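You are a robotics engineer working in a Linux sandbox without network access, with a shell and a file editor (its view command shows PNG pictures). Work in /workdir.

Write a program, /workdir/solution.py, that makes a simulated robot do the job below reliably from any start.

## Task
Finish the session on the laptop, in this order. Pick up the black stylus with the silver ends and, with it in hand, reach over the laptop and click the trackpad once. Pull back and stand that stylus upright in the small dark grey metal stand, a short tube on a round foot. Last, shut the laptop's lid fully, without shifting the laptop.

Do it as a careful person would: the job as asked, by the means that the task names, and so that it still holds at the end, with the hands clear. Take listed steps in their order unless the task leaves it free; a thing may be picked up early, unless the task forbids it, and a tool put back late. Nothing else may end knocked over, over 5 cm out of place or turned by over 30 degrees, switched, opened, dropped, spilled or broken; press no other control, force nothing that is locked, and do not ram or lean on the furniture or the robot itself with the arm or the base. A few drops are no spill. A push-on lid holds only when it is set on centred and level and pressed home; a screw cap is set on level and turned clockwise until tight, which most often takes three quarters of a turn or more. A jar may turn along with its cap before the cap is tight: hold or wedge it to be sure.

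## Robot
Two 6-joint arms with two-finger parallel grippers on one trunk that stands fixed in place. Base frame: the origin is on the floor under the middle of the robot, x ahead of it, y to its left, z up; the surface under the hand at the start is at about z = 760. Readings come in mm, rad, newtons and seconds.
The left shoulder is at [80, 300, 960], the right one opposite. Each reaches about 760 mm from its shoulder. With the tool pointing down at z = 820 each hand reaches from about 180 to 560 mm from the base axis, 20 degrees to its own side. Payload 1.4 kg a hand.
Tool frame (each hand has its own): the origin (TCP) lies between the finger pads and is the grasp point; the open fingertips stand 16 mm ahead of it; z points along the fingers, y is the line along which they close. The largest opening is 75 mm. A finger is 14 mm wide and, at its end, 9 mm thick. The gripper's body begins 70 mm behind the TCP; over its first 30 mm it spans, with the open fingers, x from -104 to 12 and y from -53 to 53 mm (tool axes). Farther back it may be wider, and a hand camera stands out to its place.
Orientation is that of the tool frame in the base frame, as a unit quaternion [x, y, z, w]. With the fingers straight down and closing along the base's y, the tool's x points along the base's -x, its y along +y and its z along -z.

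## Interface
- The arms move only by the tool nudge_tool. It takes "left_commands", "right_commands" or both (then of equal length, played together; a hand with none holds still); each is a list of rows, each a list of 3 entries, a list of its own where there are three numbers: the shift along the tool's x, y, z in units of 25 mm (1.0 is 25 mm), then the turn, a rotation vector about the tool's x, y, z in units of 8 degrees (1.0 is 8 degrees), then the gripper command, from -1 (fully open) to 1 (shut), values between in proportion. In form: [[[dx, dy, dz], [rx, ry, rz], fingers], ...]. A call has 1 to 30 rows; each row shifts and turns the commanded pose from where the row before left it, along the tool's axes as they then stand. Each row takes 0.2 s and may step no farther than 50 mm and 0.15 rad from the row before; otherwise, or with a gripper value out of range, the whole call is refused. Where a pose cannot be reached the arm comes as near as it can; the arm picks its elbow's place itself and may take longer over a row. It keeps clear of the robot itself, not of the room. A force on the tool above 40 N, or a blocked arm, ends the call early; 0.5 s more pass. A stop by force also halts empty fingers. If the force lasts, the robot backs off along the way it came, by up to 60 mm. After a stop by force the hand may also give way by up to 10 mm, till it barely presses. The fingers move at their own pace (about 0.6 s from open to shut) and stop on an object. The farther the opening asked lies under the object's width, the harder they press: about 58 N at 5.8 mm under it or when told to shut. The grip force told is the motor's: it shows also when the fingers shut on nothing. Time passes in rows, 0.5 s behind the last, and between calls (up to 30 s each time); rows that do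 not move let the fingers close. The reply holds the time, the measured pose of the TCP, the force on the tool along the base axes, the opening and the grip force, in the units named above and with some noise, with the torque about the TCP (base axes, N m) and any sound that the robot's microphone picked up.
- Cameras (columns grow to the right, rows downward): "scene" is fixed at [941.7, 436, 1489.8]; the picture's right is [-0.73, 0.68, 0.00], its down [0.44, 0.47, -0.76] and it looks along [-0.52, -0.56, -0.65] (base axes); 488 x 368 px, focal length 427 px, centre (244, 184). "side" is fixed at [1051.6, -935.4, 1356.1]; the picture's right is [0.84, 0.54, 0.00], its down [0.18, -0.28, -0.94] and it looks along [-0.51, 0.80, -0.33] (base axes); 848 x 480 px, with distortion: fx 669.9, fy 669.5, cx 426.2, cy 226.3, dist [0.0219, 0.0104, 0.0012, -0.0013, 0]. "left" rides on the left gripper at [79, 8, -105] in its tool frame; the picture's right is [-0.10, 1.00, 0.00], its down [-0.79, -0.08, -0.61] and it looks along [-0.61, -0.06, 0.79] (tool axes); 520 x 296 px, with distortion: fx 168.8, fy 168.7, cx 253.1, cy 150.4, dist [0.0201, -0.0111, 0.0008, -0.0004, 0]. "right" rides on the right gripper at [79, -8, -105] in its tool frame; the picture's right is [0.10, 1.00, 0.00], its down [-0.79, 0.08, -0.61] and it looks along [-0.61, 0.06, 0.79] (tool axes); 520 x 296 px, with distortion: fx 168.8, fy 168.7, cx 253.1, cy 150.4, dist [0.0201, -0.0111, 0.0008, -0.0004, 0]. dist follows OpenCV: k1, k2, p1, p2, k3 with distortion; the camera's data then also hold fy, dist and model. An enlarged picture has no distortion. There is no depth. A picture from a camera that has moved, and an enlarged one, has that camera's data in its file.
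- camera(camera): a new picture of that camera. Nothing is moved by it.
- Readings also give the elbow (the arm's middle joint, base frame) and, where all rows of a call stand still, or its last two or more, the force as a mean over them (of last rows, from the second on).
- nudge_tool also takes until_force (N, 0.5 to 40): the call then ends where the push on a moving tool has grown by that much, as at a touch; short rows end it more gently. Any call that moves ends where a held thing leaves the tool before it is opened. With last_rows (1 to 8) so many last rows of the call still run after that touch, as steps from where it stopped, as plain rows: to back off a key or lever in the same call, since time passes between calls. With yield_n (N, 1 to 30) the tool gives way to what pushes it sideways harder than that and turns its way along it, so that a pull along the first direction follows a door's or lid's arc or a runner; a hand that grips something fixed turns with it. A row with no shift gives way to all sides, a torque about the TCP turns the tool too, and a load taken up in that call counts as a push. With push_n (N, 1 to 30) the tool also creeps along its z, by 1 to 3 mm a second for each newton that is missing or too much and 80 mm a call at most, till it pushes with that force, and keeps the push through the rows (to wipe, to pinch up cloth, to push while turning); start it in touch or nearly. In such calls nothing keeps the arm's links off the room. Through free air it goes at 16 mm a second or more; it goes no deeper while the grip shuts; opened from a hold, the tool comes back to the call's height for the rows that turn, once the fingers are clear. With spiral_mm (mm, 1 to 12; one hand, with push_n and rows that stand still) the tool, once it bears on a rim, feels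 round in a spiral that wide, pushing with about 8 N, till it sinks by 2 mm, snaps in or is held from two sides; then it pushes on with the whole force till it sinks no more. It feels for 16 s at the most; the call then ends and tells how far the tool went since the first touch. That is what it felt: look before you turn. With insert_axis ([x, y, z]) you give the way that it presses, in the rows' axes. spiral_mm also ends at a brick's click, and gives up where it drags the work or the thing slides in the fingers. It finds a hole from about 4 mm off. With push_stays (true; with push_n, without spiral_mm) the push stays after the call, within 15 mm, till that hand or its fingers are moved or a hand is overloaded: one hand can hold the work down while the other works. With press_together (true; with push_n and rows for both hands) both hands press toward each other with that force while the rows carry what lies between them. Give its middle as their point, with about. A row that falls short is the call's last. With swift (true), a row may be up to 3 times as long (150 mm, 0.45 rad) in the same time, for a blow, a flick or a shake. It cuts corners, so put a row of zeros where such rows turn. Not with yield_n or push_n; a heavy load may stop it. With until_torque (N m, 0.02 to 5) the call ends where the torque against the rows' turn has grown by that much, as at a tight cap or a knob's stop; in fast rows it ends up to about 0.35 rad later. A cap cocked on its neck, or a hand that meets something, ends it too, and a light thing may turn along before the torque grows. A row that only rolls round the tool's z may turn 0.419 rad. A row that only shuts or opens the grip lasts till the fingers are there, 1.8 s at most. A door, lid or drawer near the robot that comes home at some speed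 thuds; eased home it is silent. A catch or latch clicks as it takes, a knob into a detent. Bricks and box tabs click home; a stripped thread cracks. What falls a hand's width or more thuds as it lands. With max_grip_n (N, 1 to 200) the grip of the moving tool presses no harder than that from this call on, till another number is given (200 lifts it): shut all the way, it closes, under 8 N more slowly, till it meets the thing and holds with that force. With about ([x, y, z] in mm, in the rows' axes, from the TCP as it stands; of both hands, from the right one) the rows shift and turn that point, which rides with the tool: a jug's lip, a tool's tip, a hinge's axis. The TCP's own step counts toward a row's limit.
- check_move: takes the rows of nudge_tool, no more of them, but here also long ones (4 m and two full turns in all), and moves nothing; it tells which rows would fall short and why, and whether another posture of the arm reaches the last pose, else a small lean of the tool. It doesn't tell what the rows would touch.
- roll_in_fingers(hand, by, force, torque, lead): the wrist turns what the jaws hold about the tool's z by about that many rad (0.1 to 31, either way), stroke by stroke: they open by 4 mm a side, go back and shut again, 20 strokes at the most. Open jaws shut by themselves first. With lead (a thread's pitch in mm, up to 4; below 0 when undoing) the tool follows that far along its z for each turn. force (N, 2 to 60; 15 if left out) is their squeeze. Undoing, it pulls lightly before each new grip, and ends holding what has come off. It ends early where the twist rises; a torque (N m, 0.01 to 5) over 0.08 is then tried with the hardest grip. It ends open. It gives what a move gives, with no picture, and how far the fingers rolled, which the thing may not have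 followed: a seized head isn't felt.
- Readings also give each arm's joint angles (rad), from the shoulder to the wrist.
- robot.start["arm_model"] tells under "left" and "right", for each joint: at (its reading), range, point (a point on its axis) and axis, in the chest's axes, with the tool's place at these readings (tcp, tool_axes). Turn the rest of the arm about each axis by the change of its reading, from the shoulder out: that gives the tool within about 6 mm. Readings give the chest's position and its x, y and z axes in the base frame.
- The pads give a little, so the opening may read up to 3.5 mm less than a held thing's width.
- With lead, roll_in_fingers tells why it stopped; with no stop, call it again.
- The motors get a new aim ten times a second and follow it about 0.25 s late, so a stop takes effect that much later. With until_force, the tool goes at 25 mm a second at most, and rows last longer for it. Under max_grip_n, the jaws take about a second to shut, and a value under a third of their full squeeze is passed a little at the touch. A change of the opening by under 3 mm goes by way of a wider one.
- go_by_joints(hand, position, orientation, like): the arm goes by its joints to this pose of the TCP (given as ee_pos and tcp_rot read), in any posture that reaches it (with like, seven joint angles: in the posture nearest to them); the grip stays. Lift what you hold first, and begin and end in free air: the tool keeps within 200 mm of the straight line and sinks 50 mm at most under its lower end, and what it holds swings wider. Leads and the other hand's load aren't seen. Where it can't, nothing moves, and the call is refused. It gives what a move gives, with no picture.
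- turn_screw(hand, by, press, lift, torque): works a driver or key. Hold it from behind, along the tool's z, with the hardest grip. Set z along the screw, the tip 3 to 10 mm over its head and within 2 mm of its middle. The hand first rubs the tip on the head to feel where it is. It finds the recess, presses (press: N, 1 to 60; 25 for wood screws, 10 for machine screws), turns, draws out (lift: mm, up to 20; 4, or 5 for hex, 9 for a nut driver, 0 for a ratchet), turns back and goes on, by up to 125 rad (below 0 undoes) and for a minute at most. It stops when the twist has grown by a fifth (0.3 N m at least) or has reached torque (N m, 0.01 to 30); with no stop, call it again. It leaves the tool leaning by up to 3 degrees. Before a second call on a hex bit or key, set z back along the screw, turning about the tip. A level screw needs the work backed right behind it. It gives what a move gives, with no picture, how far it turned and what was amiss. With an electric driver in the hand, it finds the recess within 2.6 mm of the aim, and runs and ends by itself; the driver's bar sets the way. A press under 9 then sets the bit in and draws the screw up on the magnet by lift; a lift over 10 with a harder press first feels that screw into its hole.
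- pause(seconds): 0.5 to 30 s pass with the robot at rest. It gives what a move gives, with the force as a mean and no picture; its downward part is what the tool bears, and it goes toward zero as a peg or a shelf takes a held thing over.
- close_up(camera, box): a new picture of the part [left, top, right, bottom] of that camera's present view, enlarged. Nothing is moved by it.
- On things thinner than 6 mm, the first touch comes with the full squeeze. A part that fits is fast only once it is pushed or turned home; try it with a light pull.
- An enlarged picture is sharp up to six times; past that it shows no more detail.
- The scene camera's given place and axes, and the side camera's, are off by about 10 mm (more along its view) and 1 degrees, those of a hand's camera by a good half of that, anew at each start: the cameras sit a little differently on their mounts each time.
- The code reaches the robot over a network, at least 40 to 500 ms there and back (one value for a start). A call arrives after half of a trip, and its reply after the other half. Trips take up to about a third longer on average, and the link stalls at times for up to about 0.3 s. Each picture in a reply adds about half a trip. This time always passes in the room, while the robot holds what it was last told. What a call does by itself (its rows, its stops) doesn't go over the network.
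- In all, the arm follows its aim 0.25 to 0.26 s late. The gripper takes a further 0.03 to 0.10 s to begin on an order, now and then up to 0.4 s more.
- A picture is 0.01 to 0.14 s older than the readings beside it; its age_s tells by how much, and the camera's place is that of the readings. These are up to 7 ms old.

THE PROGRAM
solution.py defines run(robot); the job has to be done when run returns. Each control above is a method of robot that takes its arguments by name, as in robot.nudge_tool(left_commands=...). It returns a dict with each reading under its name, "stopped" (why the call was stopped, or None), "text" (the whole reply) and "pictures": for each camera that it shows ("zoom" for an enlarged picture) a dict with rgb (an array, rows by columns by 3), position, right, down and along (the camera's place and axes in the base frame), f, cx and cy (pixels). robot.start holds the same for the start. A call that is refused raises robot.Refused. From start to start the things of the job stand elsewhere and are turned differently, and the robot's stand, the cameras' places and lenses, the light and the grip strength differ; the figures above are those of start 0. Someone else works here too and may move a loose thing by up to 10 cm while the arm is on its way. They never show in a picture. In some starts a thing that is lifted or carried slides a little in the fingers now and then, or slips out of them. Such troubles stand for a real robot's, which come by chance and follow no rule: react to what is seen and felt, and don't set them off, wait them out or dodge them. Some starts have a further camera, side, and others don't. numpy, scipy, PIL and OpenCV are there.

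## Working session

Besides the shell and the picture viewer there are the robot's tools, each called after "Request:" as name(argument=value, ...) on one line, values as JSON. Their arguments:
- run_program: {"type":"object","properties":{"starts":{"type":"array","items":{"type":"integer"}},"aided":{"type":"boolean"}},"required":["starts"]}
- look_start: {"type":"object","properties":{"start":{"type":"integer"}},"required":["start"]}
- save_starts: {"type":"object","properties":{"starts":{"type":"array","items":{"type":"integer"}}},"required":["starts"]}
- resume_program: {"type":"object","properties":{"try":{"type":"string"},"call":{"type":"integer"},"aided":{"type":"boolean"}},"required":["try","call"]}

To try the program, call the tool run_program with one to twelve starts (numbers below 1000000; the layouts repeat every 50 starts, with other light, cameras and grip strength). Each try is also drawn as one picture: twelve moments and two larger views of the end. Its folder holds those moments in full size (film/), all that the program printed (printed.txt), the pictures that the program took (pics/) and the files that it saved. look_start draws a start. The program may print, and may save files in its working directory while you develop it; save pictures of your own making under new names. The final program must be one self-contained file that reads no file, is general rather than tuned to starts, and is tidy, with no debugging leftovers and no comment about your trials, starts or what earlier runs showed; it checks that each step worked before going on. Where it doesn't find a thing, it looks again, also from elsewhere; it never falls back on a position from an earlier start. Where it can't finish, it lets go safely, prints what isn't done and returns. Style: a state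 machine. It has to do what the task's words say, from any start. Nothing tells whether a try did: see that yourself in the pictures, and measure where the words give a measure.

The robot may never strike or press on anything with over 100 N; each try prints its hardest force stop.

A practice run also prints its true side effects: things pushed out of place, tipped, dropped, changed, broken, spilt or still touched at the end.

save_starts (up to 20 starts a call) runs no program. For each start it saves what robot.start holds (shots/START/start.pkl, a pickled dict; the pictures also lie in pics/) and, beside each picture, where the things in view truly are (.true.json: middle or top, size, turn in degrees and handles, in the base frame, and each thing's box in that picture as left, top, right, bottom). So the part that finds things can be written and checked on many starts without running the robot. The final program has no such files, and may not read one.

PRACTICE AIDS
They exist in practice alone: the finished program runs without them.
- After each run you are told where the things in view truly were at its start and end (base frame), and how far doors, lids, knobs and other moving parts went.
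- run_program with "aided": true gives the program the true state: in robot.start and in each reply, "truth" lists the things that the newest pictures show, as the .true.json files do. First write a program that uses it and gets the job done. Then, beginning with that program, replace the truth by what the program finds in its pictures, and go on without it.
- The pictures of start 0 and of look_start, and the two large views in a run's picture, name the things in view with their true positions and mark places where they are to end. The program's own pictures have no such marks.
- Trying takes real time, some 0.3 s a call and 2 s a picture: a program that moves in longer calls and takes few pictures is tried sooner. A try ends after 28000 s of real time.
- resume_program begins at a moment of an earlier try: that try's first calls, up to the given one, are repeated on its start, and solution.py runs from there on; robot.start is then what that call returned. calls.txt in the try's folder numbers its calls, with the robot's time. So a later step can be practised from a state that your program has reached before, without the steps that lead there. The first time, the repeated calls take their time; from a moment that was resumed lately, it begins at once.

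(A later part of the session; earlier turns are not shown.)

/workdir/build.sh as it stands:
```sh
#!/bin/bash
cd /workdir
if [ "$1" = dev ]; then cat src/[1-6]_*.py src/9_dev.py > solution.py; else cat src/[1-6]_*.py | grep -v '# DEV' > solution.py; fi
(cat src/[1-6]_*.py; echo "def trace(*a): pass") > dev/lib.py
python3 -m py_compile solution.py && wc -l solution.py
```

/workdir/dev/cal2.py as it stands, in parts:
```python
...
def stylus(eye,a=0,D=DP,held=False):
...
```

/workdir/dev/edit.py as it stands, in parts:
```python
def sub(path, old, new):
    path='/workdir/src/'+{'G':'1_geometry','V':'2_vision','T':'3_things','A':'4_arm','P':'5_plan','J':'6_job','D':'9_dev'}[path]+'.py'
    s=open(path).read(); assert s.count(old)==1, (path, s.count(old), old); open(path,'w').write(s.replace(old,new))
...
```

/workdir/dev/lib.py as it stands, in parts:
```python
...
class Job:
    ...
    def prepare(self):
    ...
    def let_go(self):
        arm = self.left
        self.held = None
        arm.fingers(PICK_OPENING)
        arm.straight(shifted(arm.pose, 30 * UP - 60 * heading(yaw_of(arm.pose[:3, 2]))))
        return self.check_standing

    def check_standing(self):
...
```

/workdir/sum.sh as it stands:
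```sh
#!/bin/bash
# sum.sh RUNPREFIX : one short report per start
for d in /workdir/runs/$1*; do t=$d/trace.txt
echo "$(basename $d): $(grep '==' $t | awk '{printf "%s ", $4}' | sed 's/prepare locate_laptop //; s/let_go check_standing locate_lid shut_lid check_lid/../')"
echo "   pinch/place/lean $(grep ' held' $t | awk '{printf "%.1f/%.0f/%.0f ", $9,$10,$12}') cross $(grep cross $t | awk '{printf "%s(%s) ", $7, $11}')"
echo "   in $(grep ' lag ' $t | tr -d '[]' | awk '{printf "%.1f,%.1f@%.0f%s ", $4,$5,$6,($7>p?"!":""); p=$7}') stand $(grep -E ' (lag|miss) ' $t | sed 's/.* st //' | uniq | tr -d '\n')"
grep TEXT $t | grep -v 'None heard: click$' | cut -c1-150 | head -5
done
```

```bash
cd /workdir; sed -n 930,1400p solution.py
```

```text
    lid = desk.laptop @ lid_frame(opened)
    edge, inward = apply(lid, (-LID_LENGTH, HOOK_SIDEWAYS, LID_BACK)), lid[:3, 0]
    for pitch in np.arange(70, 10, -1.5) * DEGREE:
        axes = pointing((yaw_of(edge - arm.base) + yaw_of(desk.laptop[:3, 0])) / 2, pitch)
        tip = edge + lift * UP + (HOOK_OVERLAP * axes[:, 2] if pitch < opened
                                  else (HOOK_OVERLAP + 15 * (pitch - opened)) * inward)
        pose = frame(axes, tip - axes @ (5, 0, FINGERTIP))
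        if arm.solve(pose)[2] > 0.7 and arm.leeway(pose) > 0.15:
            return pose
    raise Setback("the lid's edge is out of reach")


# ---------------------------------------------------------------- the job

# Left-hand viewpoints over the table as (TCP, yaw, pitch in degrees); the right hand's are mirrored.
VIEWPOINTS = [((330, 230, 1020), -0.35, 50), ((340, 230, 1000), -0.3, 82), ((400, 360, 1010), -0.3, 66),
              ((300, 110, 1010), -0.1, 66), ((290, 330, 1010), 0.1, 88), ((300, 40, 1030), -0.4, 80)]
CLICK_FORCES, LID_DRAG, LID_PRESS = (0.0, 4.5, 6.5), 1.0, 6.0
HOVER, DEPTH = 8.0, 35.0
# A state is entered at most this often. A measurement that breaks down counts as a setback too.
VISITS, MISHAPS = 12, (Setback, ValueError, cv2.error)


def first_found(findings):
    return next((found for found in findings if found is not None), None)


def viewpoints(arm):
    side = np.sign(arm.base[1])
    return [frame(pointing(side * yaw, pitch * DEGREE), np.array(place) * [1, side, 1])
            for place, yaw, pitch in VIEWPOINTS]


def stylus_box(stylus, margin, last=STYLUS_LENGTH, first=0.0):
    return apply(stylus, corners((-margin, margin), (-margin, margin), (first - margin, last + margin)))


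def stand_box(stand, margin):
    reach = (-FOOT_RADIUS - margin, FOOT_RADIUS + margin)
    return apply(stand, corners(reach, reach, (0, STAND_HEIGHT + margin)))


class Job:
    """The state machine. Each state does one step, checks it, and returns the next state."""

    def __init__(self, robot):
        self.left, self.right = Arm(robot, "left"), Arm(robot, "right")
        self.desk = Desk()
        self.visits = Counter()
        self.held = None  # the stylus's pose in the left tool
        self.fit_for_work = False
        self.setbacks = 0  # since the stylus was last picked up
        self.clicked = self.stowed = self.lid_touched = self.latched = self.shut = False

    def run(self):
        state = self.prepare
        while state is not None and self.visits[state] < VISITS:
            self.visits[state] += 1
            try:
                state = state()
            except MISHAPS as setback:
                print(f"{state.__name__}: {setback}")
                state = self.recover
        self.finish()

    def next_step(self):
        """The state that follows from what is done and what is known."""
        if self.desk.laptop is None:
            return self.locate_laptop
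        if self.stowed:
            return self.locate_lid
        if self.desk.stand is None or (self.held is None and self.desk.stylus is None):
            return self.search
        if self.held is None:
            return self.pick_up
        if not self.fit_for_work:
            return self.lay_down
        return self.stow if self.clicked else self.click

    # States.

    def prepare(self):
        for arm in (self.right, self.left):
            if not arm.calibrate_mount():
                self.travel(arm, rest_pose(arm))
                arm.calibrate_mount()
            arm.fingers(0)
        self.travel(self.right, rest_pose(self.right))
        return self.next_step()

    def locate_laptop(self):
        if not self.survey_laptop(self.left):
            raise Setback("the laptop is not to be seen")
        return self.next_step()

    def search(self):
        """Looks over the table from one viewpoint after another for what is missing."""
        arm, desk = self.left, self.desk
        table = grid((200, 830), (-300, 600), 2.5, TABLE)
        areas = [table[desk.distance(table) > 5]]
        if self.visits[self.pick_up]:
            # A stylus that has slipped out may have fallen on the laptop.
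            areas.append(apply(desk.laptop, [deck(x, y) for x, y, _ in grid((DECK_FRONT, -90), (-160, 160), 2.5, 0)]))
        poses = viewpoints(arm)
        for pose in sorted(poses[:2], key=lambda pose: np.linalg.norm(pose - arm.pose)) + poses[2:]:
            self.travel(arm, pose)
            view = self.look()
            if desk.stand is None:
                desk.stand = first_found(self.sight_stand(guess, 10) for guess in stand_guesses(view, areas[0]))
            if desk.stylus is None and self.held is None:
                desk.stylus = first_found(self.sight_stylus(guess, 10)
                                          for places in areas for guess in stylus_guesses(view, places))
            if self.next_step() != self.search:
                return self.next_step()
        raise Setback("the stylus or its stand is not to be seen")

    def pick_up(self):
        """Takes the stylus for the work if the arm can, else in whatever way it can be fetched."""
        arm, desk = self.left, self.desk
        tool = choose_hold(arm, desk, WORK_HOLDS)
        self.fit_for_work = tool is not None
        if tool is None:
            tool = choose_hold(arm, desk, FETCH_HOLDS)
        if tool is None:
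            desk.stylus = None
            raise Setback("the stylus lies out of reach")
        planned = desk.stylus
        for height, opening, slack, move in ((65, 60, 22, self.travel), (28, PICK_OPENING, 10, Arm.straight)):
            arm.fingers(opening)
            move(arm, above(desk.stylus @ tool, height))
            desk.stylus = self.sight_stylus(desk.stylus, slack)
            if desk.stylus is None:
                raise Setback("the stylus is not where it was")
            if np.abs(stylus_box(desk.stylus, 0) - stylus_box(planned, 0)).max() > 25:
                return self.pick_up
        grasp = desk.stylus @ tool
        self.touch_down(grasp)
        self.held, desk.stylus, self.setbacks = inverse(tool), None, 0
        arm.fingers(0, GENTLE)
        self.check_grip()
        arm.straight(above(grasp, 65))
        self.check_grip()
        if self.fit_for_work:
            self.measure_held()
        return self.next_step()

    def lay_down(self):
        """Lays the stylus where it can be taken up with the hold that the work needs."""
        arm, desk = self.left, self.desk
        tool = inverse(self.held)
        spot = choose_spot(arm, desk, tool)
        if spot is None:
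            raise Setback("there is no free spot for the stylus")
        self.travel(arm, above(spot @ tool, 50))
        self.check_grip()
        self.touch_down(spot @ tool)
        self.held, desk.stylus = None, spot
        arm.fingers(PICK_OPENING, GENTLE)
        arm.straight(above(spot @ tool, 70))
        return self.next_step()

    def click(self):
        """Brings the upright stylus over the trackpad and pushes until the click is heard."""
        arm, desk = self.left, self.desk
        pad = apply(desk.laptop, TRACKPAD)
        yaw = self.heading_for(pad, 55)
        self.travel(arm, upright(self.held, pad + 50 * UP, yaw))
        self.measure_held()
        fit = fit_laptop(self.look(), desk.laptop, desk.opened, 0.01)
        if fit is None:
            arm.straight(shifted(arm.pose, 60 * UP))
            return self.locate_laptop
        pad, tip, clicks = apply(fit.pose, TRACKPAD), self.held[:3, 3], arm.clicks
        over, touching = upright(self.held, pad + 18 * UP, yaw), arm.solve(upright(self.held, pad, yaw))
        try:
            arm.settle(shifted(over, RUN_UP * UP), over, tip, 3)
            # One slow, steady push, for a quick touch can bounce and click twice.
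            for force in CLICK_FORCES:
                if arm.clicks == clicks:
                    arm.follow([touching + arm.deflection(touching, tip, -force * UP)], 1.5, loaded=True)
            arm.follow([touching, arm.solve(over)], 6)
            arm.straight(shifted(arm.pose, 50 * UP))
        finally:
            self.clicked = arm.clicks > clicks
        if not self.clicked:
            raise Setback("no click was heard")
        return self.next_step()

    def stow(self):
        """Brings the tip over the stand's mouth by eye, lowers the stylus in and lets go."""
        yaw = self.approach_stand()
        self.hover(yaw)
        self.lower_in(yaw)
        if not self.sight_mouth(5, support=0.45):
            self.desk.stand = None
            raise Setback("the stand is not seen round the stylus")
        return self.let_go

    def let_go(self):
        arm = self.left
        self.held = None
        arm.fingers(PICK_OPENING)
        arm.straight(shifted(arm.pose, 30 * UP - 60 * heading(yaw_of(arm.pose[:3, 2]))))
        return self.check_standing

    def check_standing(self):
        arm, desk = self.left, self.desk
        desk.stand_top = STAND_FLOOR + STYLUS_LENGTH
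        arm.fingers(WIDE_OPEN)
        for pose in stand_viewpoints(arm, desk):
            self.travel(arm, pose)
            if stands_in(self.look(np.vstack([stand_box(desk.stand, 8), stylus_box(desk.stand, 16)])), desk.stand):
                self.stowed = True
                self.travel(arm, rest_pose(arm))
                return self.next_step()
        self.travel(arm, rest_pose(arm))
        desk.stand, desk.stand_top = None, STAND_HEIGHT
        arm.fingers(0)
        raise Setback("the stylus is not seen standing in the stand")

    def locate_lid(self):
        """Sights the laptop with the right hand. Once the lid may be part way down, it need not be seen open."""
        if not self.survey_laptop(self.right) and not self.lid_touched:
            raise Setback("the laptop is not to be seen")
        return self.shut_lid

    def shut_lid(self):
        """Hooks the fingers over the lid's edge, draws it down along its arc and presses it home."""
        arm, desk, tip = self.right, self.desk, FINGERTIP * UP
        start = hook(arm, desk, desk.opened + 0.03, 60)
        self.travel(arm, shifted(start, 20 * UP - 130 * heading(yaw_of(start[:3, 2]))))
        if not self.lid_touched and not fit_laptop(arm.look(), desk.laptop, desk.opened, 0.02, seen=0.1):
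            raise Setback("the laptop is not where it was")
        self.lid_touched = True
        arm.straight(start)
        arm.settle(hook(arm, desk, desk.opened + 0.03, RUN_UP), hook(arm, desk, desk.opened + 0.03), tip, 5, 2)
        drag, glide = [], []
        for opened in np.linspace(desk.opened, 0, 25):
            pose, closing = hook(arm, desk, opened), -(desk.laptop @ lid_frame(opened))[:3, 2]
            joints = arm.solve(pose)
            if pose[:3, 2] @ closing < 0:
                # The fingers lie flatter than the lid: they bear down on its edge and drag it.
                joints += arm.deflection(joints, tip, LID_DRAG * pose[:3, 0] / max(pose[:3, 0] @ closing, 0.4))
            (drag if pose[:3, 2] @ closing < 0.1 else glide).append(joints)
        arm.follow(drag, 8)
        for part in np.array_split(glide[:-2], 4):
            arm.follow(part, 8)
        clicks = arm.clicks
        arm.follow(glide[-2:] + [joints + arm.deflection(joints, tip, -LID_PRESS * UP)], 3, loaded=True)
        self.latched |= arm.clicks > clicks
        arm.follow([joints], 6)
        arm.straight(shifted(arm.pose, 100 * UP))
        return self.check_lid

    def check_lid(self):
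        """The lid counts as shut if it is seen lying flat; where it isn't seen, if its catch was heard."""
        arm, desk = self.right, self.desk
        arm.follow([arm.solve(rest_pose(arm))], 25)
        self.shut = self.latched
        for pose in viewpoints(arm)[:3]:
            self.travel(arm, pose)
            view = arm.look(apply(desk.laptop, 1.15 * corners(*zip(*DECK_BOX))))
            fit = Fit(view, lid_outline, desk.laptop, [4, 4, 3, 0.006, 0.006, 0.01, 0.1], (16, 10, 6, 4, 3))
            if fit.good(0.7, 0.6):
                self.shut = fit.extra < (5 if self.latched else 1) * DEGREE
                break
        return None if self.shut else self.locate_lid

    def recover(self):
        """Lifts the working hand off whatever it met and sees whether it still holds the stylus.

        A hold with which things go wrong twice is given up for a fresh one.
        """
        arm, desk = self.right if self.stowed else self.left, self.desk
        self.setbacks += 1
        self.fit_for_work &= self.setbacks < 2
        if self.held is not None:
            arm.fingers(0, GENTLE)
        if self.held is not None and not self.gripping():
            if self.clicked and desk.stand is not None and np.hypot(*self.tip_miss(0)[:2]) < 15:
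                return self.let_go
            self.held = None
            arm.fingers(PICK_OPENING)
        if arm.pose[2, 3] < TABLE + 200:
            arm.straight(shifted(arm.pose, 70 * UP))
        return self.next_step()

    def finish(self):
        """Lays down what is still held, takes the hands clear and tells what is left undone."""
        steps = [self.lay_down] if self.held is not None else []
        steps += [lambda arm=arm: self.travel(arm, rest_pose(arm)) for arm in (self.left, self.right)]
        for step in steps:
            try:
                step()
            except MISHAPS as setback:
                print(f"finish: {setback}")
        undone = [text for text, done in (("the trackpad is not clicked", self.clicked),
                                          ("the stylus is not in its stand", self.stowed),
                                          ("the lid is not shut", self.shut)) if not done]
        print("Not done: " + "; ".join(undone) if undone else "Done.")

    # Moves.

    def travel(self, arm, target):
        holding = arm is self.left and self.held is not None
        load = apply(self.held, [0 * UP, STYLUS_LENGTH * UP]) if holding else []
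        arm.follow(route(arm, self.desk, target, load), 25)

    def touch_down(self, grasp):
        """Lowers the left hand to a grasp, where its fingertips just meet the table, and eases off.

        On the laptop it goes by eye alone, for feeling its way would press the trackpad or a key.
        """
        arm = self.left
        arm.settle(above(grasp, 12 + RUN_UP), above(grasp, 12), PINCH * UP, 2.0)
        if self.desk.stylus_on_deck:
            arm.straight(above(grasp, 0.5), 2)
            return
        height = np.inf
        for aim in range(3, -22, -3):
            arm.follow([arm.solve(above(grasp, aim) if aim > 0 else shifted(grasp, aim * UP))], 2.5, loaded=True)
            before, height = height, arm.pose[2, 3] - grasp[2, 3]
            if height - aim > 7 and before - height < 1.2:
                break
        arm.follow([arm.solve(shifted(arm.pose, 2 * UP))], 4)

    def heading_for(self, tip, rise):
        yaw = choose_heading(self.left, self.desk, self.held, tip, rise)
        if yaw is None:
            self.fit_for_work = False
            raise Setback("the stylus cannot be brought there as it is held")
        return yaw

    def over_mouth(self, height, yaw):
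        return upright(self.held, apply(self.desk.stand, (STAND_HEIGHT + height) * UP), yaw)

    def tip_miss(self, height):
        """Where the held stylus's tip is, from the point at this height over the stand's mouth."""
        return apply(self.left.pose, self.held[:3, 3]) - apply(self.desk.stand, (STAND_HEIGHT + height) * UP)

    def approach_stand(self):
        """Comes near the stand with the stylus upright and sights it; returns the hand's heading."""
        arm, desk = self.left, self.desk
        yaw = self.heading_for(apply(desk.stand, STAND_FLOOR * UP), 92)
        options = [(abs(back - 90) / 200, shifted(self.over_mouth(40, yaw), rotation(yaw * UP) @ (-back, aside, 0)))
                   for back in (90, 60) for aside in (38, -38)]
        self.travel(arm, easiest(options, lambda pose: comfort(arm, desk, [pose], arm.opening), -np.inf))
        self.measure_held()
        if apply(self.held, GRIP_PLACE * UP)[2] > PINCH + 7.5 and self.visits[self.lay_down] < 4:
            self.fit_for_work = False
            raise Setback("the stylus has slid to the ends of the fingers")
        desk.stand = self.sight_stand(desk.stand, 22)
        if desk.stand is None:
            raise Setback("the stand is not where it was")
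        return yaw

    def hover(self, yaw):
        """Looks and corrects until the tip rests just over the middle of the mouth."""
        arm, desk = self.left, self.desk
        arm.straight(self.over_mouth(40, yaw))
        for height, within, slack in [(16, 4, 12), (HOVER, 1.5, 8)] + [(HOVER, 1.5, 4)] * 4:
            arm.settle(self.over_mouth(height + RUN_UP, yaw), self.over_mouth(height, yaw), self.held[:3, 3], within)
            self.measure_held()
            if not self.sight_mouth(slack) and height == HOVER:
                desk.stand = None
                raise Setback("the stand is not where it was")
            miss = self.tip_miss(HOVER)
            if np.hypot(*miss[:2]) < 2.0 and abs(miss[2]) < 4:
                return
        raise Setback("the tip does not come to rest over the mouth")

    def lower_in(self, yaw):
        """Lowers the stylus into the stand in short steps, steering the tip back to the axis after each.

        The aim is never far below the tip. So where the barrel's shoulder catches on the rim, it
        only rests there, and the next step lifts it off and sets it down afresh.
        """
        arm, miss, trim, heights, stalls = self.left, self.tip_miss(0), np.zeros(3), [HOVER - 5], 0
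        while miss[2] > -DEPTH:
            arm.follow([arm.solve(shifted(self.over_mouth(height, yaw), trim)) for height in heights], 2, loaded=True)
            self.check_grip()
            stalled = self.tip_miss(miss[2])[2] > -1.2
            if stalled:
                stalls += 1
                if stalls > 8:
                    raise Setback("the stylus does not go in")
                self.sight_mouth(3)
            miss = self.tip_miss(0)
            trim -= 0.6 * miss * [1, 1, 0]
            heights = [miss[2] + 8, miss[2] - 5 - stalls / 2] if stalled else [min(heights[-1], miss[2] - 5)]

    # Checks and measurements.

    def gripping(self):
        return 4.0 < self.left.opening < 14.0

    def check_grip(self):
        if not self.gripping():
            raise Setback("the stylus is not between the fingers")

    def look(self, points=None):
        """A view of the left camera in which the held stylus counts as being in the way."""
        view = self.left.look(points)
        if self.held is not None:
            view.hide(stylus_box(self.left.pose @ self.held, STYLUS_RADIUS + 1.5))
        return view

    def survey_laptop(self, arm):
        """Sights the laptop from two viewpoints, which also calibrates that arm's joints; tells whether it did."""
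        sightings = []
        for pose in viewpoints(arm):
            self.travel(arm, pose)
            fit = find_laptop(arm.look())
            if fit:
                lid = apply(fit.pose @ lid_frame(fit.extra), corners(*zip(*LID_BOX)))
                view = arm.look(np.vstack([lid, apply(fit.pose, corners(*zip(*DECK_BOX)))]))
                fit = fit_laptop(view, fit.pose, fit.extra, 0.05, (6, 4, 2.5, 1.5))
            if fit:
                sightings.append((arm.read_joints, inverse(view.pose) @ fit.pose))
                self.desk.laptop, self.desk.opened = arm.calibrate_joints(sightings), fit.extra
            if len(sightings) == 2:
                break
        return bool(sightings)

    def sight_stylus(self, guess, slack):
        fit = fit_lying_stylus(self.look(stylus_box(guess, slack + 10)), guess, slack)
        return fit and lying_stylus(middle_of(fit.pose), yaw_of(fit.pose[:3, 2]))

    def sight_stand(self, guess, slack):
        fit = fit_stand(self.look(stand_box(guess, slack)), guess, slack)
        return fit and levelled_stand(fit.pose)

    def sight_mouth(self, slack, support=0.65):
        """Corrects the stand's pose from a close look at its mouth; tells whether that was seen."""
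        guess = self.desk.stand
        view = self.look(apply(guess, corners((-16, 16), (-16, 16), (STAND_HEIGHT - 18, STAND_HEIGHT + 6))))
        fit = Fit(view, stand_outline, slide_onto(view, stand_outline, guess, slack, gap=0.8),
                  [5, 5, 5, 0.02, 0.02, 1e-4], (2, 1.5, 1, 0.7, 0.5), pivot=STAND_HEIGHT * UP)
        if fit.good(support, 0.22):
            self.desk.stand = levelled_stand(fit.pose)
        return fit.good(support, 0.22)

    def measure_held(self):
        """Measures how the stylus sits in the fingers, for it may have slid."""
        self.check_grip()
        arm = self.left
        for slack, turns in ((9, [0.0]), (28, np.arange(-9, 10, 3) * DEGREE)):
            front = arm.look(stylus_box(arm.pose @ self.held, slack, 45))
            guess = slide_onto(front, held_outline, arm.pose @ self.held, slack, turns)
            rear = arm.look(stylus_box(guess, 10, BARREL[1], BARREL[1]), mask=False)
            fit = Fit(front, held_outline, guess, [3, 3, 6, 0.03, 0.15, 1e-4, 0.3], (5, 3, 2, 1.2, 0.8, 0.5),
                      0.08, GRIP_PLACE * UP, [rear])
            if fit.good(0.6, 0.6):
                self.held = inverse(arm.pose) @ fit.pose
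                return
        self.fit_for_work = False
        raise Setback("the stylus is not seen in the fingers")


def run(robot):
    Job(robot).run()
```

```bash
cd /workdir; cat src/9_dev.py; cat tr.sh; cat dev/edit.py; ls runs | tail -20
```

```text
# ---- development tracing
import pickle, traceback, time
TRUTH = {}
class Tap:
    def __init__(s, robot):
        s.r, s.start, s.Refused, s.n, s.log, s.job = robot, robot.start, robot.Refused, 0, [], None
        s.state = ''; s.moves = []; s.reads = []; s.out = open('trace.txt', 'w'); s.eat(robot.start)
    def eat(s, r):
        s.last = r if 'clock' in r else s.last
        for t in r.get('truth', []):
            if 'key' not in t['name']: TRUTH.setdefault(t['name'], {}).update(t)
    def __getattr__(s, name):
        def call(**k):
            r = getattr(s.r, name)(**k); s.n += 1; s.eat(r)
            extra = [l for l in r['text'].split('\n') if not l.startswith(('left', 'right', 'chest', 'clock', 'truth', 'stop'))]
            if name == 'nudge_tool' and (extra or r['stopped']): s.say('   TEXT', r['stopped'], ' | '.join(extra)[:300])
            if name == 'nudge_tool' and s.job is not None:
                s.reads.append(dict(n=s.n, state=s.state, held=s.job.held, offsets=s.job.left.offsets, stylus=[t for t in r.get('truth', []) if t['name'] == 'stylus'], **{k: v for k, v in r.items() if k.startswith(('left', 'right', 'clock'))}))
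            if name in ('camera', 'close_up'):
                j = s.job; a = j.right if k['camera'] == 'right' else j.left
                s.log.append(dict(n=s.n, cam=k['camera'], pic=list(r['pictures'].values())[0], state=getattr(s, 'state', ''),
                    T=a.pose, mount=a.mount, open=a.opening, held=j.held, desk=dict(vars(j.desk)), offsets=a.offsets, joints=a.joints,
                    truth={k: dict(v) for k, v in TRUTH.items()}))
            return r
        return call
    def say(s, *a):
        def f(v):
            if isinstance(v, np.ndarray): return '[' + ' '.join('%.1f' % x for x in v.ravel()) + ']'
            return '%.2f' % v if isinstance(v, (float, np.floating)) else str(v)
        print(s.n, 'p%d' % (len(s.log) - 1), *map(f, a), file=s.out, flush=True)
def true_stylus():
    t = TRUTH.get('stylus')
    if not t: return np.zeros(3), UP
    tl, yw = t['tilt'] * DEGREE, t['yaw'] * DEGREE
    return np.array(t['centre'], float), np.cos(tl) * heading(yw) + np.sin(tl) * UP
def trace(job, tag, *v):
    job = TAP.job; L, R, say = job.left, job.right, TAP.say
    c, ax = true_stylus(); sd = TRUTH.get('stylus stand', {}); top = np.array([*sd.get('top', sd.get('centre', [0, 0]))[:2], 810.])
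    if tag == 'STATE': TAP.state = v[0]; say('==', v[0], 't=%.0f' % TAP.last.get('clock', 0))
    elif tag == 'laptop' and v[0] is not None:
        p = TRUTH.get('laptop lid', {}).get('pivot', [0, 0, 0]); say(tag, 'err', v[0][:3, 3] - [p[0], p[1], 760], 'rot', turn_of(v[0][:3, :3]) / DEGREE, *v[1:])
    elif tag == 'stylus' and v[0] is not None:
        say(tag, middle_of(v[0]), 'err', middle_of(v[0]) - c, 'yaw', (yaw_of(v[0][:3, 2]) - yaw_of(ax)) / DEGREE, 'tilt', np.arcsin(v[0][2, 2]) / DEGREE, *v[1:])
    elif tag == 'stand' and v[0] is not None:
        say(tag, 'err', apply(v[0], 50 * UP) - top, 'rot', turn_of(v[0][:3, :3]) / DEGREE, *v[1:])
    elif tag == 'held':
        h = v[0]; w = L.pose @ h
        say(tag, 'tip', h[:3, 3], 'pinch', h[2, 3] - h[0, 3] / h[0, 2] * h[2, 2], -h[0, 3] / h[0, 2], 'lean', np.arctan2(-h[2, 2], -h[0, 2]) / DEGREE, 'err', middle_of(w) - c, 'open', L.opening, *v[1:])
    elif tag in ('tip', 'press'):
        say(tag, *v, 'tip', apply(L.pose, job.held[:3, 3]), 'true', c - 61 * ax, 'F', L.force, 'pad', TRUTH.get('trackpad', {}).get('now'), 'dq', (L.aim - L.read_joints) / DEGREE)
    elif tag in ('miss', 'lag'):
        say(tag, *v, 'true', c - 61 * ax - top, 'st', top[:2])
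    elif tag == 'lid':
        t = TRUTH.get('laptop lid', {}); say(tag, *v, 'at', R.pose[:3, 3], 'F', R.force, 'true', t.get('now'), t.get('pivot'))
    elif tag == 'prehook':
        f = Fit(R.look(), laptop_outline, job.desk.laptop, [15, 15, 15, 0.04, 0.04, 0.04, .02], (20, 14, 9, 5, 3, 2), job.desk.opened, deck(-80, 0))
        say(tag, f.support, f.seen, apply(f.pose @ lid_frame(f.extra), (-224, -70, 11)) - apply(job.desk.lid, (-224, -70, 11)))
    elif tag == 'moved': TAP.moves.append(v)
    elif tag == 'scene':
        for cam in ('scene', 'side'):
            if cam not in TAP.start['pictures']: continue
            w = View(TAP.start['pictures'][cam]); half = w.size / 12 * (1.3 if cam == 'scene' else 1); u = np.clip(w.project(top + 5 * UP), half, w.size - half)
            view = View(TAP.close_up(camera=cam, box=np.round(np.r_[u - half, u + half]).astype(int).tolist())['pictures']['zoom'])
            g = on_table(*top[:2]); f = Fit(view, stand_outline, slide_onto(view, stand_outline, g, 45), [8, 8, 8, .005, .005, 1e-4], (3, 2, 1.5, 1, .7), pivot=UP * 50)
            exp = shifted(L.pose @ job.held, apply(f.pose, 50 * UP) - apply(job.desk.stand, 50 * UP))
            h = Fit(view, lambda e, b: held_outline(e, b)[:-7], exp, [4, 4, 4, .03, .03, 1e-4], (5, 3, 2, 1.2, .8), 0.1, pivot=15 * UP)
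            right = unit(np.cross(top - view.eye, UP)); d = (h.pose[:3, 3] - exp[:3, 3]) @ right; c = right @ heading(v[0])
            say('cross', cam, 'depth err %.2f' % (-d / c), 'cos %.2f' % c, f.support, h.support)
    elif tag == 'down': say(tag, *v, 'F', L.force, 'z', L.pose[2, 3])
    else: say(tag, *v)
# Self-made upsets, to exercise the recovery code: start number -> kind.
UPSETS = {29: 'repeat', 32: 'repeat', 34: 'drop_pad', 35: 'drop_near', 37: 'drop_hover', 39: 'stand_off'}
def upset(job, kind):
    done = []
    def before(name, state, act):
        inner = getattr(job, name)
        def wrapped(*a, **k):
            if not done and TAP.state == state: done.append(1); TAP.say('UPSET', kind); act()
            return inner(*a, **k)
        setattr(job, name, wrapped)
    def drop(): job.left.fingers(20); job.left.fingers(0)
    def wrong(name, shift): setattr(job.desk, name, shifted(getattr(job.desk, name), shift))
    if kind == 'drop_pad': before('measure_held', 'click', drop)
    if kind == 'drop_lift': before('measure_held', 'pick_up', drop)
    if kind == 'drop_near': before('measure_held', 'stow', drop)
    if kind == 'drop_hover': before('lower_in', 'stow', drop)
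    if kind == 'repeat':
        inner = job.lower_in
        def again(yaw):
            for k in range(7):
                if k % 2: wrong('stand', 2.3 * heading(k * 2.4))
                TAP.say('REPEAT', k); inner(yaw); job.sight_mouth(5, .45)
                job.left.straight(shifted(job.left.pose, 70 * UP)); job.hover(yaw)
            inner(yaw)
        job.lower_in = again
    if kind == 'stand_off': before('approach_stand', 'stow', lambda: wrong('stand', [-40, 70, 0]))
def run(robot):
    global TAP
    TAP = Tap(robot)
    try:
        import os, re
        TAP.job = Job(TAP); TAP.say('cwd', os.getcwd()); number = re.findall(r'start(\d+)', os.getcwd())
        if number and int(number[-1]) in UPSETS: upset(TAP.job, UPSETS[int(number[-1])])
        TAP.job.run()
    except Exception:
        print(traceback.format_exc()[-900:])
    finally:
        for l in TAP.log: l['pic'] = dict(l['pic'])
        pickle.dump(TAP.moves, open('moves.pkl', 'wb')); pickle.dump(TAP.reads, open('reads.pkl', 'wb'))
        pickle.dump(TAP.log, open('log.pkl', 'wb'))
#!/bin/bash
# tr.sh [n-th last run] [grep pattern]
d=$(ls -d /workdir/runs/* | tail -${1:-1} | head -1); echo $d; grep -E "${2:-.}" $d/trace.txt | cut -c1-200 | head -${3:-90}
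def sub(path, old, new):
    path='/workdir/src/'+{'G':'1_geometry','V':'2_vision','T':'3_things','A':'4_arm','P':'5_plan','J':'6_job','D':'9_dev'}[path]+'.py'
    s=open(path).read(); assert s.count(old)==1, (path, s.count(old), old); open(path,'w').write(s.replace(old,new))
def between(path, start, end, new):
    p='/workdir/src/'+{'G':'1_geometry','V':'2_vision','T':'3_things','A':'4_arm','P':'5_plan','J':'6_job','D':'9_dev'}[path]+'.py'
    s=open(p).read(); assert s.count(start)==1,(s.count(start),start); i=s.index(start); j=s.index(end,i) if end else len(s); open(p,'w').write(s[:i]+new+s[j:])
022_start17
022_start19
022_start20
022_start21
022_start22
022_start23
022_start24
022_start25
023_start22
023_start25
023_start26
023_start29
023_start32
023_start33
024_start29
024_start32
024_start34
024_start35
024_start37
024_start39
```

```bash
cd /workdir; python3 - <<'E'
import sys; sys.path.insert(0,'dev')
from edit import *
sub('J','''    def prepare(self):
''','''    def prepare(self):
        """Finds how each camera sits on its hand, shuts the fingers and takes the right hand out of the way."""
''')
sub('J','''    def let_go(self):
''','''    def let_go(self):
        """Opens the fingers and draws them back from the standing stylus."""
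''')
sub('J','''    def check_standing(self):
''','''    def check_standing(self):
        """Looks whether the stylus stands in the stand by itself."""
''')
E
./build.sh dev; cd dev; timeout 500 python3 mock.py 7 | tail -5
```

```text
1531 solution.py
Done.
```

Request:
run_program(starts=[34,13,14], aided=true)

```text
start 34: the program ran to its end; ended at 368 s after 227 calls; force stops 0; side effects: none; picture: runs/025_start34/film.png
truly, at the start (base frame, mm): stylus middle [350.0, 168.0, 765.0], turned 170.0 degrees; trackpad middle [435.0, -100.0, 768.0], slid to -0.0 (shut 0.0, open 1.0); stylus stand top [547.0, 256.0, 768.0], turned -92.0 degrees; laptop lid middle [627.0, -100.0, 880.0], turned to 95.7 degrees (shut 0.0, open 105.0); right arrow key middle [492.0, -229.0, 771.0], slid to -0.0 (shut 0.0, open 1.0); down arrow key middle [492.0, -210.0, 771.0], slid to -0.0 (shut 0.0, open 1.0); up arrow key middle [501.0, -210.0, 771.0], slid to -0.0 (shut 0.0, open 1.0); right shift key middle [516.0, -217.0, 771.0], slid to -0.0 (shut 0.0, open 1.0); left arrow key middle [492.0, -190.0, 771.0], slid to -0.0 (shut 0.0, open 1.0); stylus stand middle [547.0, 256.0, 785.0], turned -92.0 degrees; enter key middle [535.0, -221.0, 772.0], slid to -0.0 (shut 0.0, open 1.0); right ctrl key middle [497.0, -171.0, 771.0], slid to -0.0 (shut 0.0, open 1.0); slash key middle [516.0, -186.0, 771.0], slid to -0.0 (shut 0.0, open 1.0); memory card middle [562.0, -258.0, 769.0], turned 0.0 degrees; backslash key middle [554.0, -229.0, 772.0], slid to -0.0 (shut 0.0, open 1.0); quote key middle [535.0, -195.0, 772.0], slid to -0.0 (shut 0.0, open 1.0)
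truly, at the end (base frame, mm): stylus middle [543.0, 257.0, 829.0], turned 175.0 degrees; trackpad middle [435.0, -100.0, 768.0], slid to -0.0 (shut 0.0, open 1.0); stylus stand top [547.0, 256.0, 768.0], turned -92.0 degrees; laptop lid middle [498.0, -100.0, 774.0], turned to -0.0 degrees (shut 0.0, open 105.0); left arrow key middle [492.0, -190.0, 771.0], slid to -0.0 (shut 0.0, open 1.0); right shift key middle [516.0, -217.0, 771.0], slid to -0.0 (shut 0.0, open 1.0); stylus stand middle [547.0, 256.0, 785.0], turned -92.0 degrees; right ctrl key middle [497.0, -171.0, 771.0], slid to -0.0 (shut 0.0, open 1.0); enter key middle [535.0, -221.0, 772.0], slid to -0.0 (shut 0.0, open 1.0); slash key middle [516.0, -186.0, 771.0], slid to -0.0 (shut 0.0, open 1.0); menu key middle [497.0, -152.0, 771.0], slid to -0.0 (shut 0.0, open 1.0); quote key middle [535.0, -195.0, 772.0], slid to -0.0 (shut 0.0, open 1.0); backslash key middle [554.0, -229.0, 772.0], slid to -0.0 (shut 0.0, open 1.0); memory card middle [561.0, -258.0, 769.0], turned 0.0 degrees; full stop key middle [516.0, -167.0, 771.0], slid to -0.0 (shut 0.0, open 1.0); right bracket key middle [554.0, -210.0, 772.0], slid to -0.0 (shut 0.0, open 1.0)
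truly, parts that move: trackpad slides from 0 (shut) to 1 (open) mm: -0 at the start, -0 to 0.6 on the way, -0 at the end; laptop lid turns from 0 (shut) to 105 (open) degrees: 95.7 at the start, -0 to 95.7 on the way, -0 at the end; right arrow key slides from 0 (shut) to 1 (open) mm: -0 at the start, -0 to -0 on the way, -0 at the end; down arrow key slides from 0 (shut) to 1 (open) mm: -0 at the start, -0 to -0 on the way, -0 at the end; up arrow key slides from 0 (shut) to 1 (open) mm: -0 at the start, -0 to -0 on the way, -0 at the end; right shift key slides from 0 (shut) to 1 (open) mm: -0 at the start, -0 to -0 on the way, -0 at the end; left arrow key slides from 0 (shut) to 1 (open) mm: -0 at the start, -0 to -0 on the way, -0 at the end; enter key slides from 0 (shut) to 1 (open) mm: -0 at the start, -0 to -0 on the way, -0 at the end
click: the stylus is not between the fingers
pick_up: the stylus is not where it was
pick_up: the stylus lies out of reach
pick_up: the stylus is not where it was
pick_up: the stylus is not where it was
pick_up: the stylus is not where it was
pick_up: the stylus lies out of reach
Done.

start 13: the program ran to its end; ended at 250 s after 139 calls; force stops 0; side effects: none; picture: runs/025_start13/film.png
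truly, at the start (base frame, mm): stylus middle [372.0, 170.0, 765.0], turned 130.0 degrees; trackpad middle [435.0, -150.0, 768.0], slid to -0.0 (shut 0.0, open 1.0); stylus stand top [460.0, 159.0, 768.0], turned 161.0 degrees; laptop lid middle [627.0, -150.0, 880.0], turned to 95.7 degrees (shut 0.0, open 105.0); right arrow key middle [492.0, -279.0, 771.0], slid to -0.0 (shut 0.0, open 1.0); down arrow key middle [492.0, -260.0, 771.0], slid to -0.0 (shut 0.0, open 1.0); up arrow key middle [501.0, -260.0, 771.0], slid to -0.0 (shut 0.0, open 1.0); left arrow key middle [492.0, -240.0, 771.0], slid to -0.0 (shut 0.0, open 1.0); right shift key middle [516.0, -267.0, 771.0], slid to -0.0 (shut 0.0, open 1.0); right ctrl key middle [497.0, -221.0, 771.0], slid to -0.0 (shut 0.0, open 1.0); slash key middle [516.0, -236.0, 771.0], slid to -0.0 (shut 0.0, open 1.0); enter key middle [535.0, -271.0, 772.0], slid to -0.0 (shut 0.0, open 1.0); menu key middle [497.0, -202.0, 771.0], slid to -0.0 (shut 0.0, open 1.0); full stop key middle [516.0, -217.0, 771.0], slid to -0.0 (shut 0.0, open 1.0); quote key middle [535.0, -245.0, 772.0], slid to -0.0 (shut 0.0, open 1.0); stylus stand middle [460.0, 159.0, 785.0], turned 161.0 degrees
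truly, at the end (base frame, mm): stylus middle [458.0, 161.0, 829.0], turned 162.0 degrees; trackpad middle [435.0, -150.0, 768.0], slid to -0.0 (shut 0.0, open 1.0); stylus stand top [460.0, 159.0, 768.0], turned 161.0 degrees; laptop lid middle [498.0, -150.0, 774.0], turned to -0.0 degrees (shut 0.0, open 105.0); right arrow key middle [492.0, -279.0, 771.0], slid to -0.0 (shut 0.0, open 1.0); down arrow key middle [492.0, -260.0, 771.0], slid to -0.0 (shut 0.0, open 1.0); up arrow key middle [501.0, -260.0, 771.0], slid to -0.0 (shut 0.0, open 1.0); left arrow key middle [492.0, -240.0, 771.0], slid to -0.0 (shut 0.0, open 1.0); right shift key middle [516.0, -267.0, 771.0], slid to -0.0 (shut 0.0, open 1.0); right ctrl key middle [497.0, -221.0, 771.0], slid to -0.0 (shut 0.0, open 1.0); slash key middle [516.0, -236.0, 771.0], slid to -0.0 (shut 0.0, open 1.0); menu key middle [497.0, -202.0, 771.0], slid to -0.0 (shut 0.0, open 1.0); enter key middle [535.0, -271.0, 772.0], slid to -0.0 (shut 0.0, open 1.0); stylus stand middle [460.0, 159.0, 785.0], turned 161.0 degrees; full stop key middle [516.0, -217.0, 771.0], slid to -0.0 (shut 0.0, open 1.0); quote key middle [535.0, -245.0, 772.0], slid to -0.0 (shut 0.0, open 1.0)
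truly, parts that move: trackpad slides from 0 (shut) to 1 (open) mm: -0 at the start, -0 to 0.6 on the way, -0 at the end; laptop lid turns from 0 (shut) to 105 (open) degrees: 95.7 at the start, -0 to 95.7 on the way, -0 at the end; right arrow key slides from 0 (shut) to 1 (open) mm: -0 at the start, -0 to -0 on the way, -0 at the end; down arrow key slides from 0 (shut) to 1 (open) mm: -0 at the start, -0 to -0 on the way, -0 at the end; up arrow key slides from 0 (shut) to 1 (open) mm: -0 at the start, -0 to -0 on the way, -0 at the end; left arrow key slides from 0 (shut) to 1 (open) mm: -0 at the start, -0 to -0 on the way, -0 at the end; right shift key slides from 0 (shut) to 1 (open) mm: -0 at the start, -0 to -0 on the way, -0 at the end; right ctrl key slides from 0 (shut) to 1 (open) mm: -0 at the start, -0 to -0 on the way, -0 at the end
stow: the stand is not where it was
Done.

start 14: the program ran to its end; ended at 217 s after 118 calls; force stops 0; side effects: none; picture: runs/025_start14/film.png
truly, at the start (base frame, mm): stylus middle [280.0, 237.0, 765.0], turned 88.0 degrees; trackpad middle [385.0, -100.0, 768.0], slid to -0.0 (shut 0.0, open 1.0); stylus stand top [524.0, 197.0, 768.0], turned -162.0 degrees; laptop lid middle [577.0, -100.0, 880.0], turned to 95.7 degrees (shut 0.0, open 105.0); right arrow key middle [442.0, -229.0, 771.0], slid to -0.0 (shut 0.0, open 1.0); down arrow key middle [442.0, -210.0, 771.0], slid to -0.0 (shut 0.0, open 1.0); up arrow key middle [451.0, -210.0, 771.0], slid to -0.0 (shut 0.0, open 1.0); right shift key middle [466.0, -217.0, 771.0], slid to -0.0 (shut 0.0, open 1.0); enter key middle [485.0, -221.0, 772.0], slid to -0.0 (shut 0.0, open 1.0); left arrow key middle [442.0, -190.0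, 771.0], slid to -0.0 (shut 0.0, open 1.0); memory card middle [512.0, -258.0, 769.0], turned 0.0 degrees; backslash key middle [504.0, -229.0, 772.0], slid to -0.0 (shut 0.0, open 1.0); slash key middle [466.0, -186.0, 771.0], slid to -0.0 (shut 0.0, open 1.0); quote key middle [485.0, -195.0, 772.0], slid to -0.0 (shut 0.0, open 1.0); right ctrl key middle [447.0, -171.0, 771.0], slid to -0.0 (shut 0.0, open 1.0); right bracket key middle [504.0, -210.0, 772.0], slid to -0.0 (shut 0.0, open 1.0)
truly, at the end (base frame, mm): stylus middle [523.0, 201.0, 829.0], turned 125.0 degrees; trackpad middle [385.0, -100.0, 768.0], slid to -0.0 (shut 0.0, open 1.0); stylus stand top [524.0, 197.0, 768.0], turned -162.0 degrees; laptop lid middle [448.0, -100.0, 774.0], turned to -0.0 degrees (shut 0.0, open 105.0); right shift key middle [466.0, -217.0, 771.0], slid to -0.0 (shut 0.0, open 1.0); left arrow key middle [442.0, -190.0, 771.0], slid to -0.0 (shut 0.0, open 1.0); enter key middle [485.0, -221.0, 772.0], slid to -0.0 (shut 0.0, open 1.0); right ctrl key middle [447.0, -171.0, 771.0], slid to -0.0 (shut 0.0, open 1.0); slash key middle [466.0, -186.0, 771.0], slid to -0.0 (shut 0.0, open 1.0); memory card middle [511.0, -258.0, 769.0], turned 0.0 degrees; quote key middle [485.0, -195.0, 772.0], slid to -0.0 (shut 0.0, open 1.0); right bracket key middle [504.0, -210.0, 772.0], slid to -0.0 (shut 0.0, open 1.0); menu key middle [447.0, -152.0, 771.0], slid to -0.0 (shut 0.0, open 1.0); full stop key middle [466.0, -167.0, 771.0], slid to -0.0 (shut 0.0, open 1.0); semicolon key middle [485.0, -176.0, 772.0], slid to -0.0 (shut 0.0, open 1.0); backspace key middle [523.0, -224.0, 773.0], slid to -0.0 (shut 0.0, open 1.0)
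truly, parts that move: trackpad slides from 0 (shut) to 1 (open) mm: -0 at the start, -0 to 0.6 on the way, -0 at the end; laptop lid turns from 0 (shut) to 105 (open) degrees: 95.7 at the start, -0 to 95.7 on the way, -0 at the end; right arrow key slides from 0 (shut) to 1 (open) mm: -0 at the start, -0 to -0 on the way, -0 at the end; down arrow key slides from 0 (shut) to 1 (open) mm: -0 at the start, -0 to -0 on the way, -0 at the end; up arrow key slides from 0 (shut) to 1 (open) mm: -0 at the start, -0 to -0 on the way, -0 at the end; right shift key slides from 0 (shut) to 1 (open) mm: -0 at the start, -0 to -0 on the way, -0 at the end; enter key slides from 0 (shut) to 1 (open) mm: -0 at the start, -0 to -0 on the way, -0 at the end; left arrow key slides from 0 (shut) to 1 (open) mm: -0 at the start, -0 to -0 on the way, -0 at the end
Done.
```

```bash
cd /workdir; ./sum.sh 025; grep -vE ' (down|lag|lid|press|tip) ' runs/025_start34/trace.txt | cut -c1-170 | sed -n 1,90p
```

```text
025_start13: search pick_up lay_down pick_up click stow recover search stow .. 
   pinch/place/lean 16.4/63/22 16.9/63/21 16.8/63/22 16.8/63/22 16.8/63/22 16.8/63/22  cross 2.02(0.79) 0.70(1.00) 
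   in -1.6,-1.2@3 -0.4,-1.4@-4 1.6,-0.8@-10 -0.1,-0.2@-16 -0.8,-0.6@-20 -0.5,-0.4@-26 0.2,1.0@-32 0.0,-0.1@-38  stand [460.0 159.0]
025_start14: search pick_up click stow .. 
   pinch/place/lean 16.5/60/23 16.4/60/22 16.2/60/22 16.2/60/22 16.2/60/22  cross 0.76(0.70) 1.03(0.94) 
   in -1.1,0.7@3 -0.4,0.8@-4 0.5,-0.2@-10 0.4,-0.2@-16 0.8,-0.0@-21 -0.3,-1.9@-27 -0.2,-1.1@-33 -0.3,-0.5@-39  stand [524.0 197.0]
025_start34: search pick_up lay_down pick_up click recover search pick_up recover search pick_up recover search pick_up recover search pick_up recover search pick_up recover search pick_up recover search pick_up lay_down pick_up pick_up click stow .. 
   pinch/place/lean 16.7/62/22 16.3/64/23 16.2/64/22 16.2/64/23 16.3/64/23 16.3/64/23  cross 0.72(0.81) 1.20(0.83) 
   in 0.2,0.3@3 0.2,-0.1@-2 -0.1,0.0@-7 0.0,-0.1@-13 0.1,0.0@-18 -0.2,-0.2@-22 -0.5,-0.3@-27 -0.4,-0.3@-32 0.1,-0.3@-38  stand [547.0 256.0]
0 p-1 cwd /workdir/runs/025_start34
0 p-1 == prepare t=0
1 p0 mount 0.99 1.00 [76.0 -6.5 -111.2]
3 p1 mount 1.00 1.00 [83.2 5.6 -109.7]
5 p1 == locate_laptop t=7
8 p3 laptop err [-8.8 -13.6 -0.6] rot [-2.2 1.9 -0.4] 0.98 0.96 96.06
8 p3 laptop err [5.4 1.0 0.0] rot [0.0 0.0 -0.4] [-0.0 -0.1 -0.1 -1.1 1.8 1.6]
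11 p5 laptop err [4.6 0.6 1.1] rot [-0.5 0.1 -0.3] 0.97 0.68 96.08
11 p5 laptop err [9.6 6.6 0.0] rot [0.0 0.0 0.4] [-0.0 -0.1 -0.1 -1.1 2.4 1.0]
11 p5 == search t=11
14 p7 stand err [4.6 5.8 0.7] rot [-0.3 0.8 0.0] 0.93
15 p8 ways 1.89 1.37 1.00 0.74 1.00 1.00 1.00
15 p8 stylus [357.3 174.4 762.8] err [7.3 6.4 -2.2] yaw 0.59 tilt 0.49 0.95
15 p8 == pick_up t=13
18 p9 ways 1.83 1.42 1.00 0.43 1.00 1.00 0.99
18 p9 stylus [358.4 176.2 762.9] err [8.4 8.2 -2.1] yaw 0.64 tilt 0.24 0.98
21 p10 ways 1.70 0.76 1.00 0.27 1.00 1.00 0.92
21 p10 stylus [358.4 175.6 763.2] err [8.4 7.6 -1.8] yaw 0.66 tilt 0.43 0.90
22 p10 settle [0.5 2.1 0.1] [0.9 -0.4 0.2 0.6 5.3 -0.7]
23 p10 settle [-0.6 -0.5 -0.3] [-0.8 1.7 -1.5 2.0 -1.1 1.1]
32 p10 == lay_down t=43
34 p10 settle [4.1 -1.0 6.4] [-0.3 -11.7 0.1 -0.4 4.8 2.9]
35 p10 settle [0.3 -0.1 0.1] [0.4 0.5 -1.1 0.8 -0.5 1.3]
44 p10 == pick_up t=65
47 p11 ways 1.99 1.42 1.00 0.96 1.00 1.00 1.00
47 p11 stylus [352.1 177.0 763.6] err [8.1 7.0 -2.4] yaw 1.21 tilt -0.40 1.00
50 p12 ways 1.99 0.54 1.00 0.98 1.00 1.00 1.00
50 p12 stylus [352.1 177.5 763.6] err [8.1 7.5 -2.4] yaw 1.12 tilt -0.63 1.00
51 p12 settle [3.0 2.9 1.5] [5.4 -2.3 -2.2 0.4 0.6 1.6]
52 p12 settle [-0.5 0.1 -0.4] [0.5 -0.0 1.7 -1.7 -1.2 2.5]
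61 p14 == click t=92
62 p14 UPSET drop_pad
63 p14    TEXT None heard: click
64 p14 == recover t=102
67 p14 == search t=106
70 p16 ways 1.03 1.25 1.00 -0.44 1.00 1.00 0.67
70 p16 stylus [389.8 -87.4 770.7] err [24.8 -5.4 0.7] yaw -179.72 tilt 3.92 0.69
70 p16 == pick_up t=111
73 p17 ways 1.21 1.04 1.00 -0.28 1.00 1.00 0.56
73 p17 stylus [388.3 -88.5 777.2] err [23.3 -6.5 7.2] yaw -179.16 tilt 2.48 0.64
76 p18 ways 0.80 0.93 1.00 -0.03 1.00 -0.01 0.56
76 p18 stylus None None
76 p18 == recover t=120
77 p18 == search t=122
80 p20 ways 1.68 1.24 1.00 0.32 1.00 1.00 0.71
80 p20 stylus [379.4 -79.5 764.8] err [14.4 2.5 -5.2] yaw 0.70 tilt -5.09 0.92
80 p20 == pick_up t=126
80 p20 == recover t=126
80 p20 == search t=126
83 p22 ways 1.21 1.25 1.00 -0.45 1.00 1.00 0.69
83 p22 stylus [389.2 -87.1 772.0] err [24.2 -5.1 2.0] yaw -179.78 tilt 4.00 0.69
83 p22 == pick_up t=128
86 p23 ways 1.23 1.13 1.00 -0.21 1.00 1.00 0.58
86 p23 stylus [387.8 -88.8 776.9] err [22.8 -6.8 6.9] yaw -179.15 tilt 2.49 0.64
89 p24 ways 0.84 0.95 1.00 0.13 1.00 -0.00 0.47
89 p24 stylus None None
89 p24 == recover t=138
90 p24 == search t=140
93 p26 ways 1.21 1.24 1.00 -0.46 1.00 1.00 0.70
93 p26 stylus [389.5 -86.1 772.6] err [24.5 -4.1 2.6] yaw -179.81 tilt 3.72 0.69
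93 p26 == pick_up t=144
96 p27 ways 1.23 1.05 1.00 -0.26 1.00 1.00 0.59
96 p27 stylus [387.8 -88.5 777.4] err [22.8 -6.5 7.4] yaw -179.20 tilt 2.33 0.65
99 p28 ways 0.80 0.88 1.00 -0.03 1.00 0.03 0.48
99 p28 stylus None None
99 p28 == recover t=154
100 p28 == search t=156
103 p30 ways 1.21 1.24 1.00 -0.45 1.00 1.00 0.69
103 p30 stylus [389.2 -86.9 771.8] err [24.2 -4.9 1.8] yaw -179.85 tilt 3.90 0.68
103 p30 == pick_up t=160
106 p31 ways 0.76 1.00 1.00 -0.06 1.00 0.00 0.61
106 p31 stylus None None
106 p31 == recover t=167
107 p31 == search t=169
110 p33 ways 1.70 1.25 1.00 0.39 1.00 1.00 0.72
110 p33 stylus [379.7 -79.7 765.9] err [14.7 2.3 -4.1] yaw 0.66 tilt -5.29 0.92
110 p33 == pick_up t=173
110 p33 == recover t=173
110 p33 == search t=173
113 p35 ways 1.21 1.25 1.00 -0.46 1.00 1.00 0.70
113 p35 stylus [388.9 -86.1 772.5] err [23.9 -4.1 2.5] yaw -179.85 tilt 3.73 0.69
113 p35 == pick_up t=175
116 p36 ways 1.26 1.17 1.00 -0.23 1.00 1.00 0.67
116 p36 stylus [387.7 -88.4 776.9] err [22.7 -6.4 6.9] yaw -179.47 tilt 2.83 0.65
119 p37 ways 1.31 1.04 1.00 -0.17 1.00 1.00 0.72
119 p37 stylus [389.6 -88.1 775.7] err [24.6 -6.1 5.7] yaw -179.27 tilt 3.57 0.67
120 p37 settle [0.3 -3.4 3.1] [-2.9 2.5 -11.9 9.3 3.2 -3.3]
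121 p37 settle [0.7 -0.9 0.1] [-0.1 0.1 0.3 -3.1 0.7 -0.8]
131 p37 == lay_down t=205
133 p37 settle [1.9 -1.5 7.1] [1.4 -14.1 0.7 4.2 -1.7 -6.2]
```

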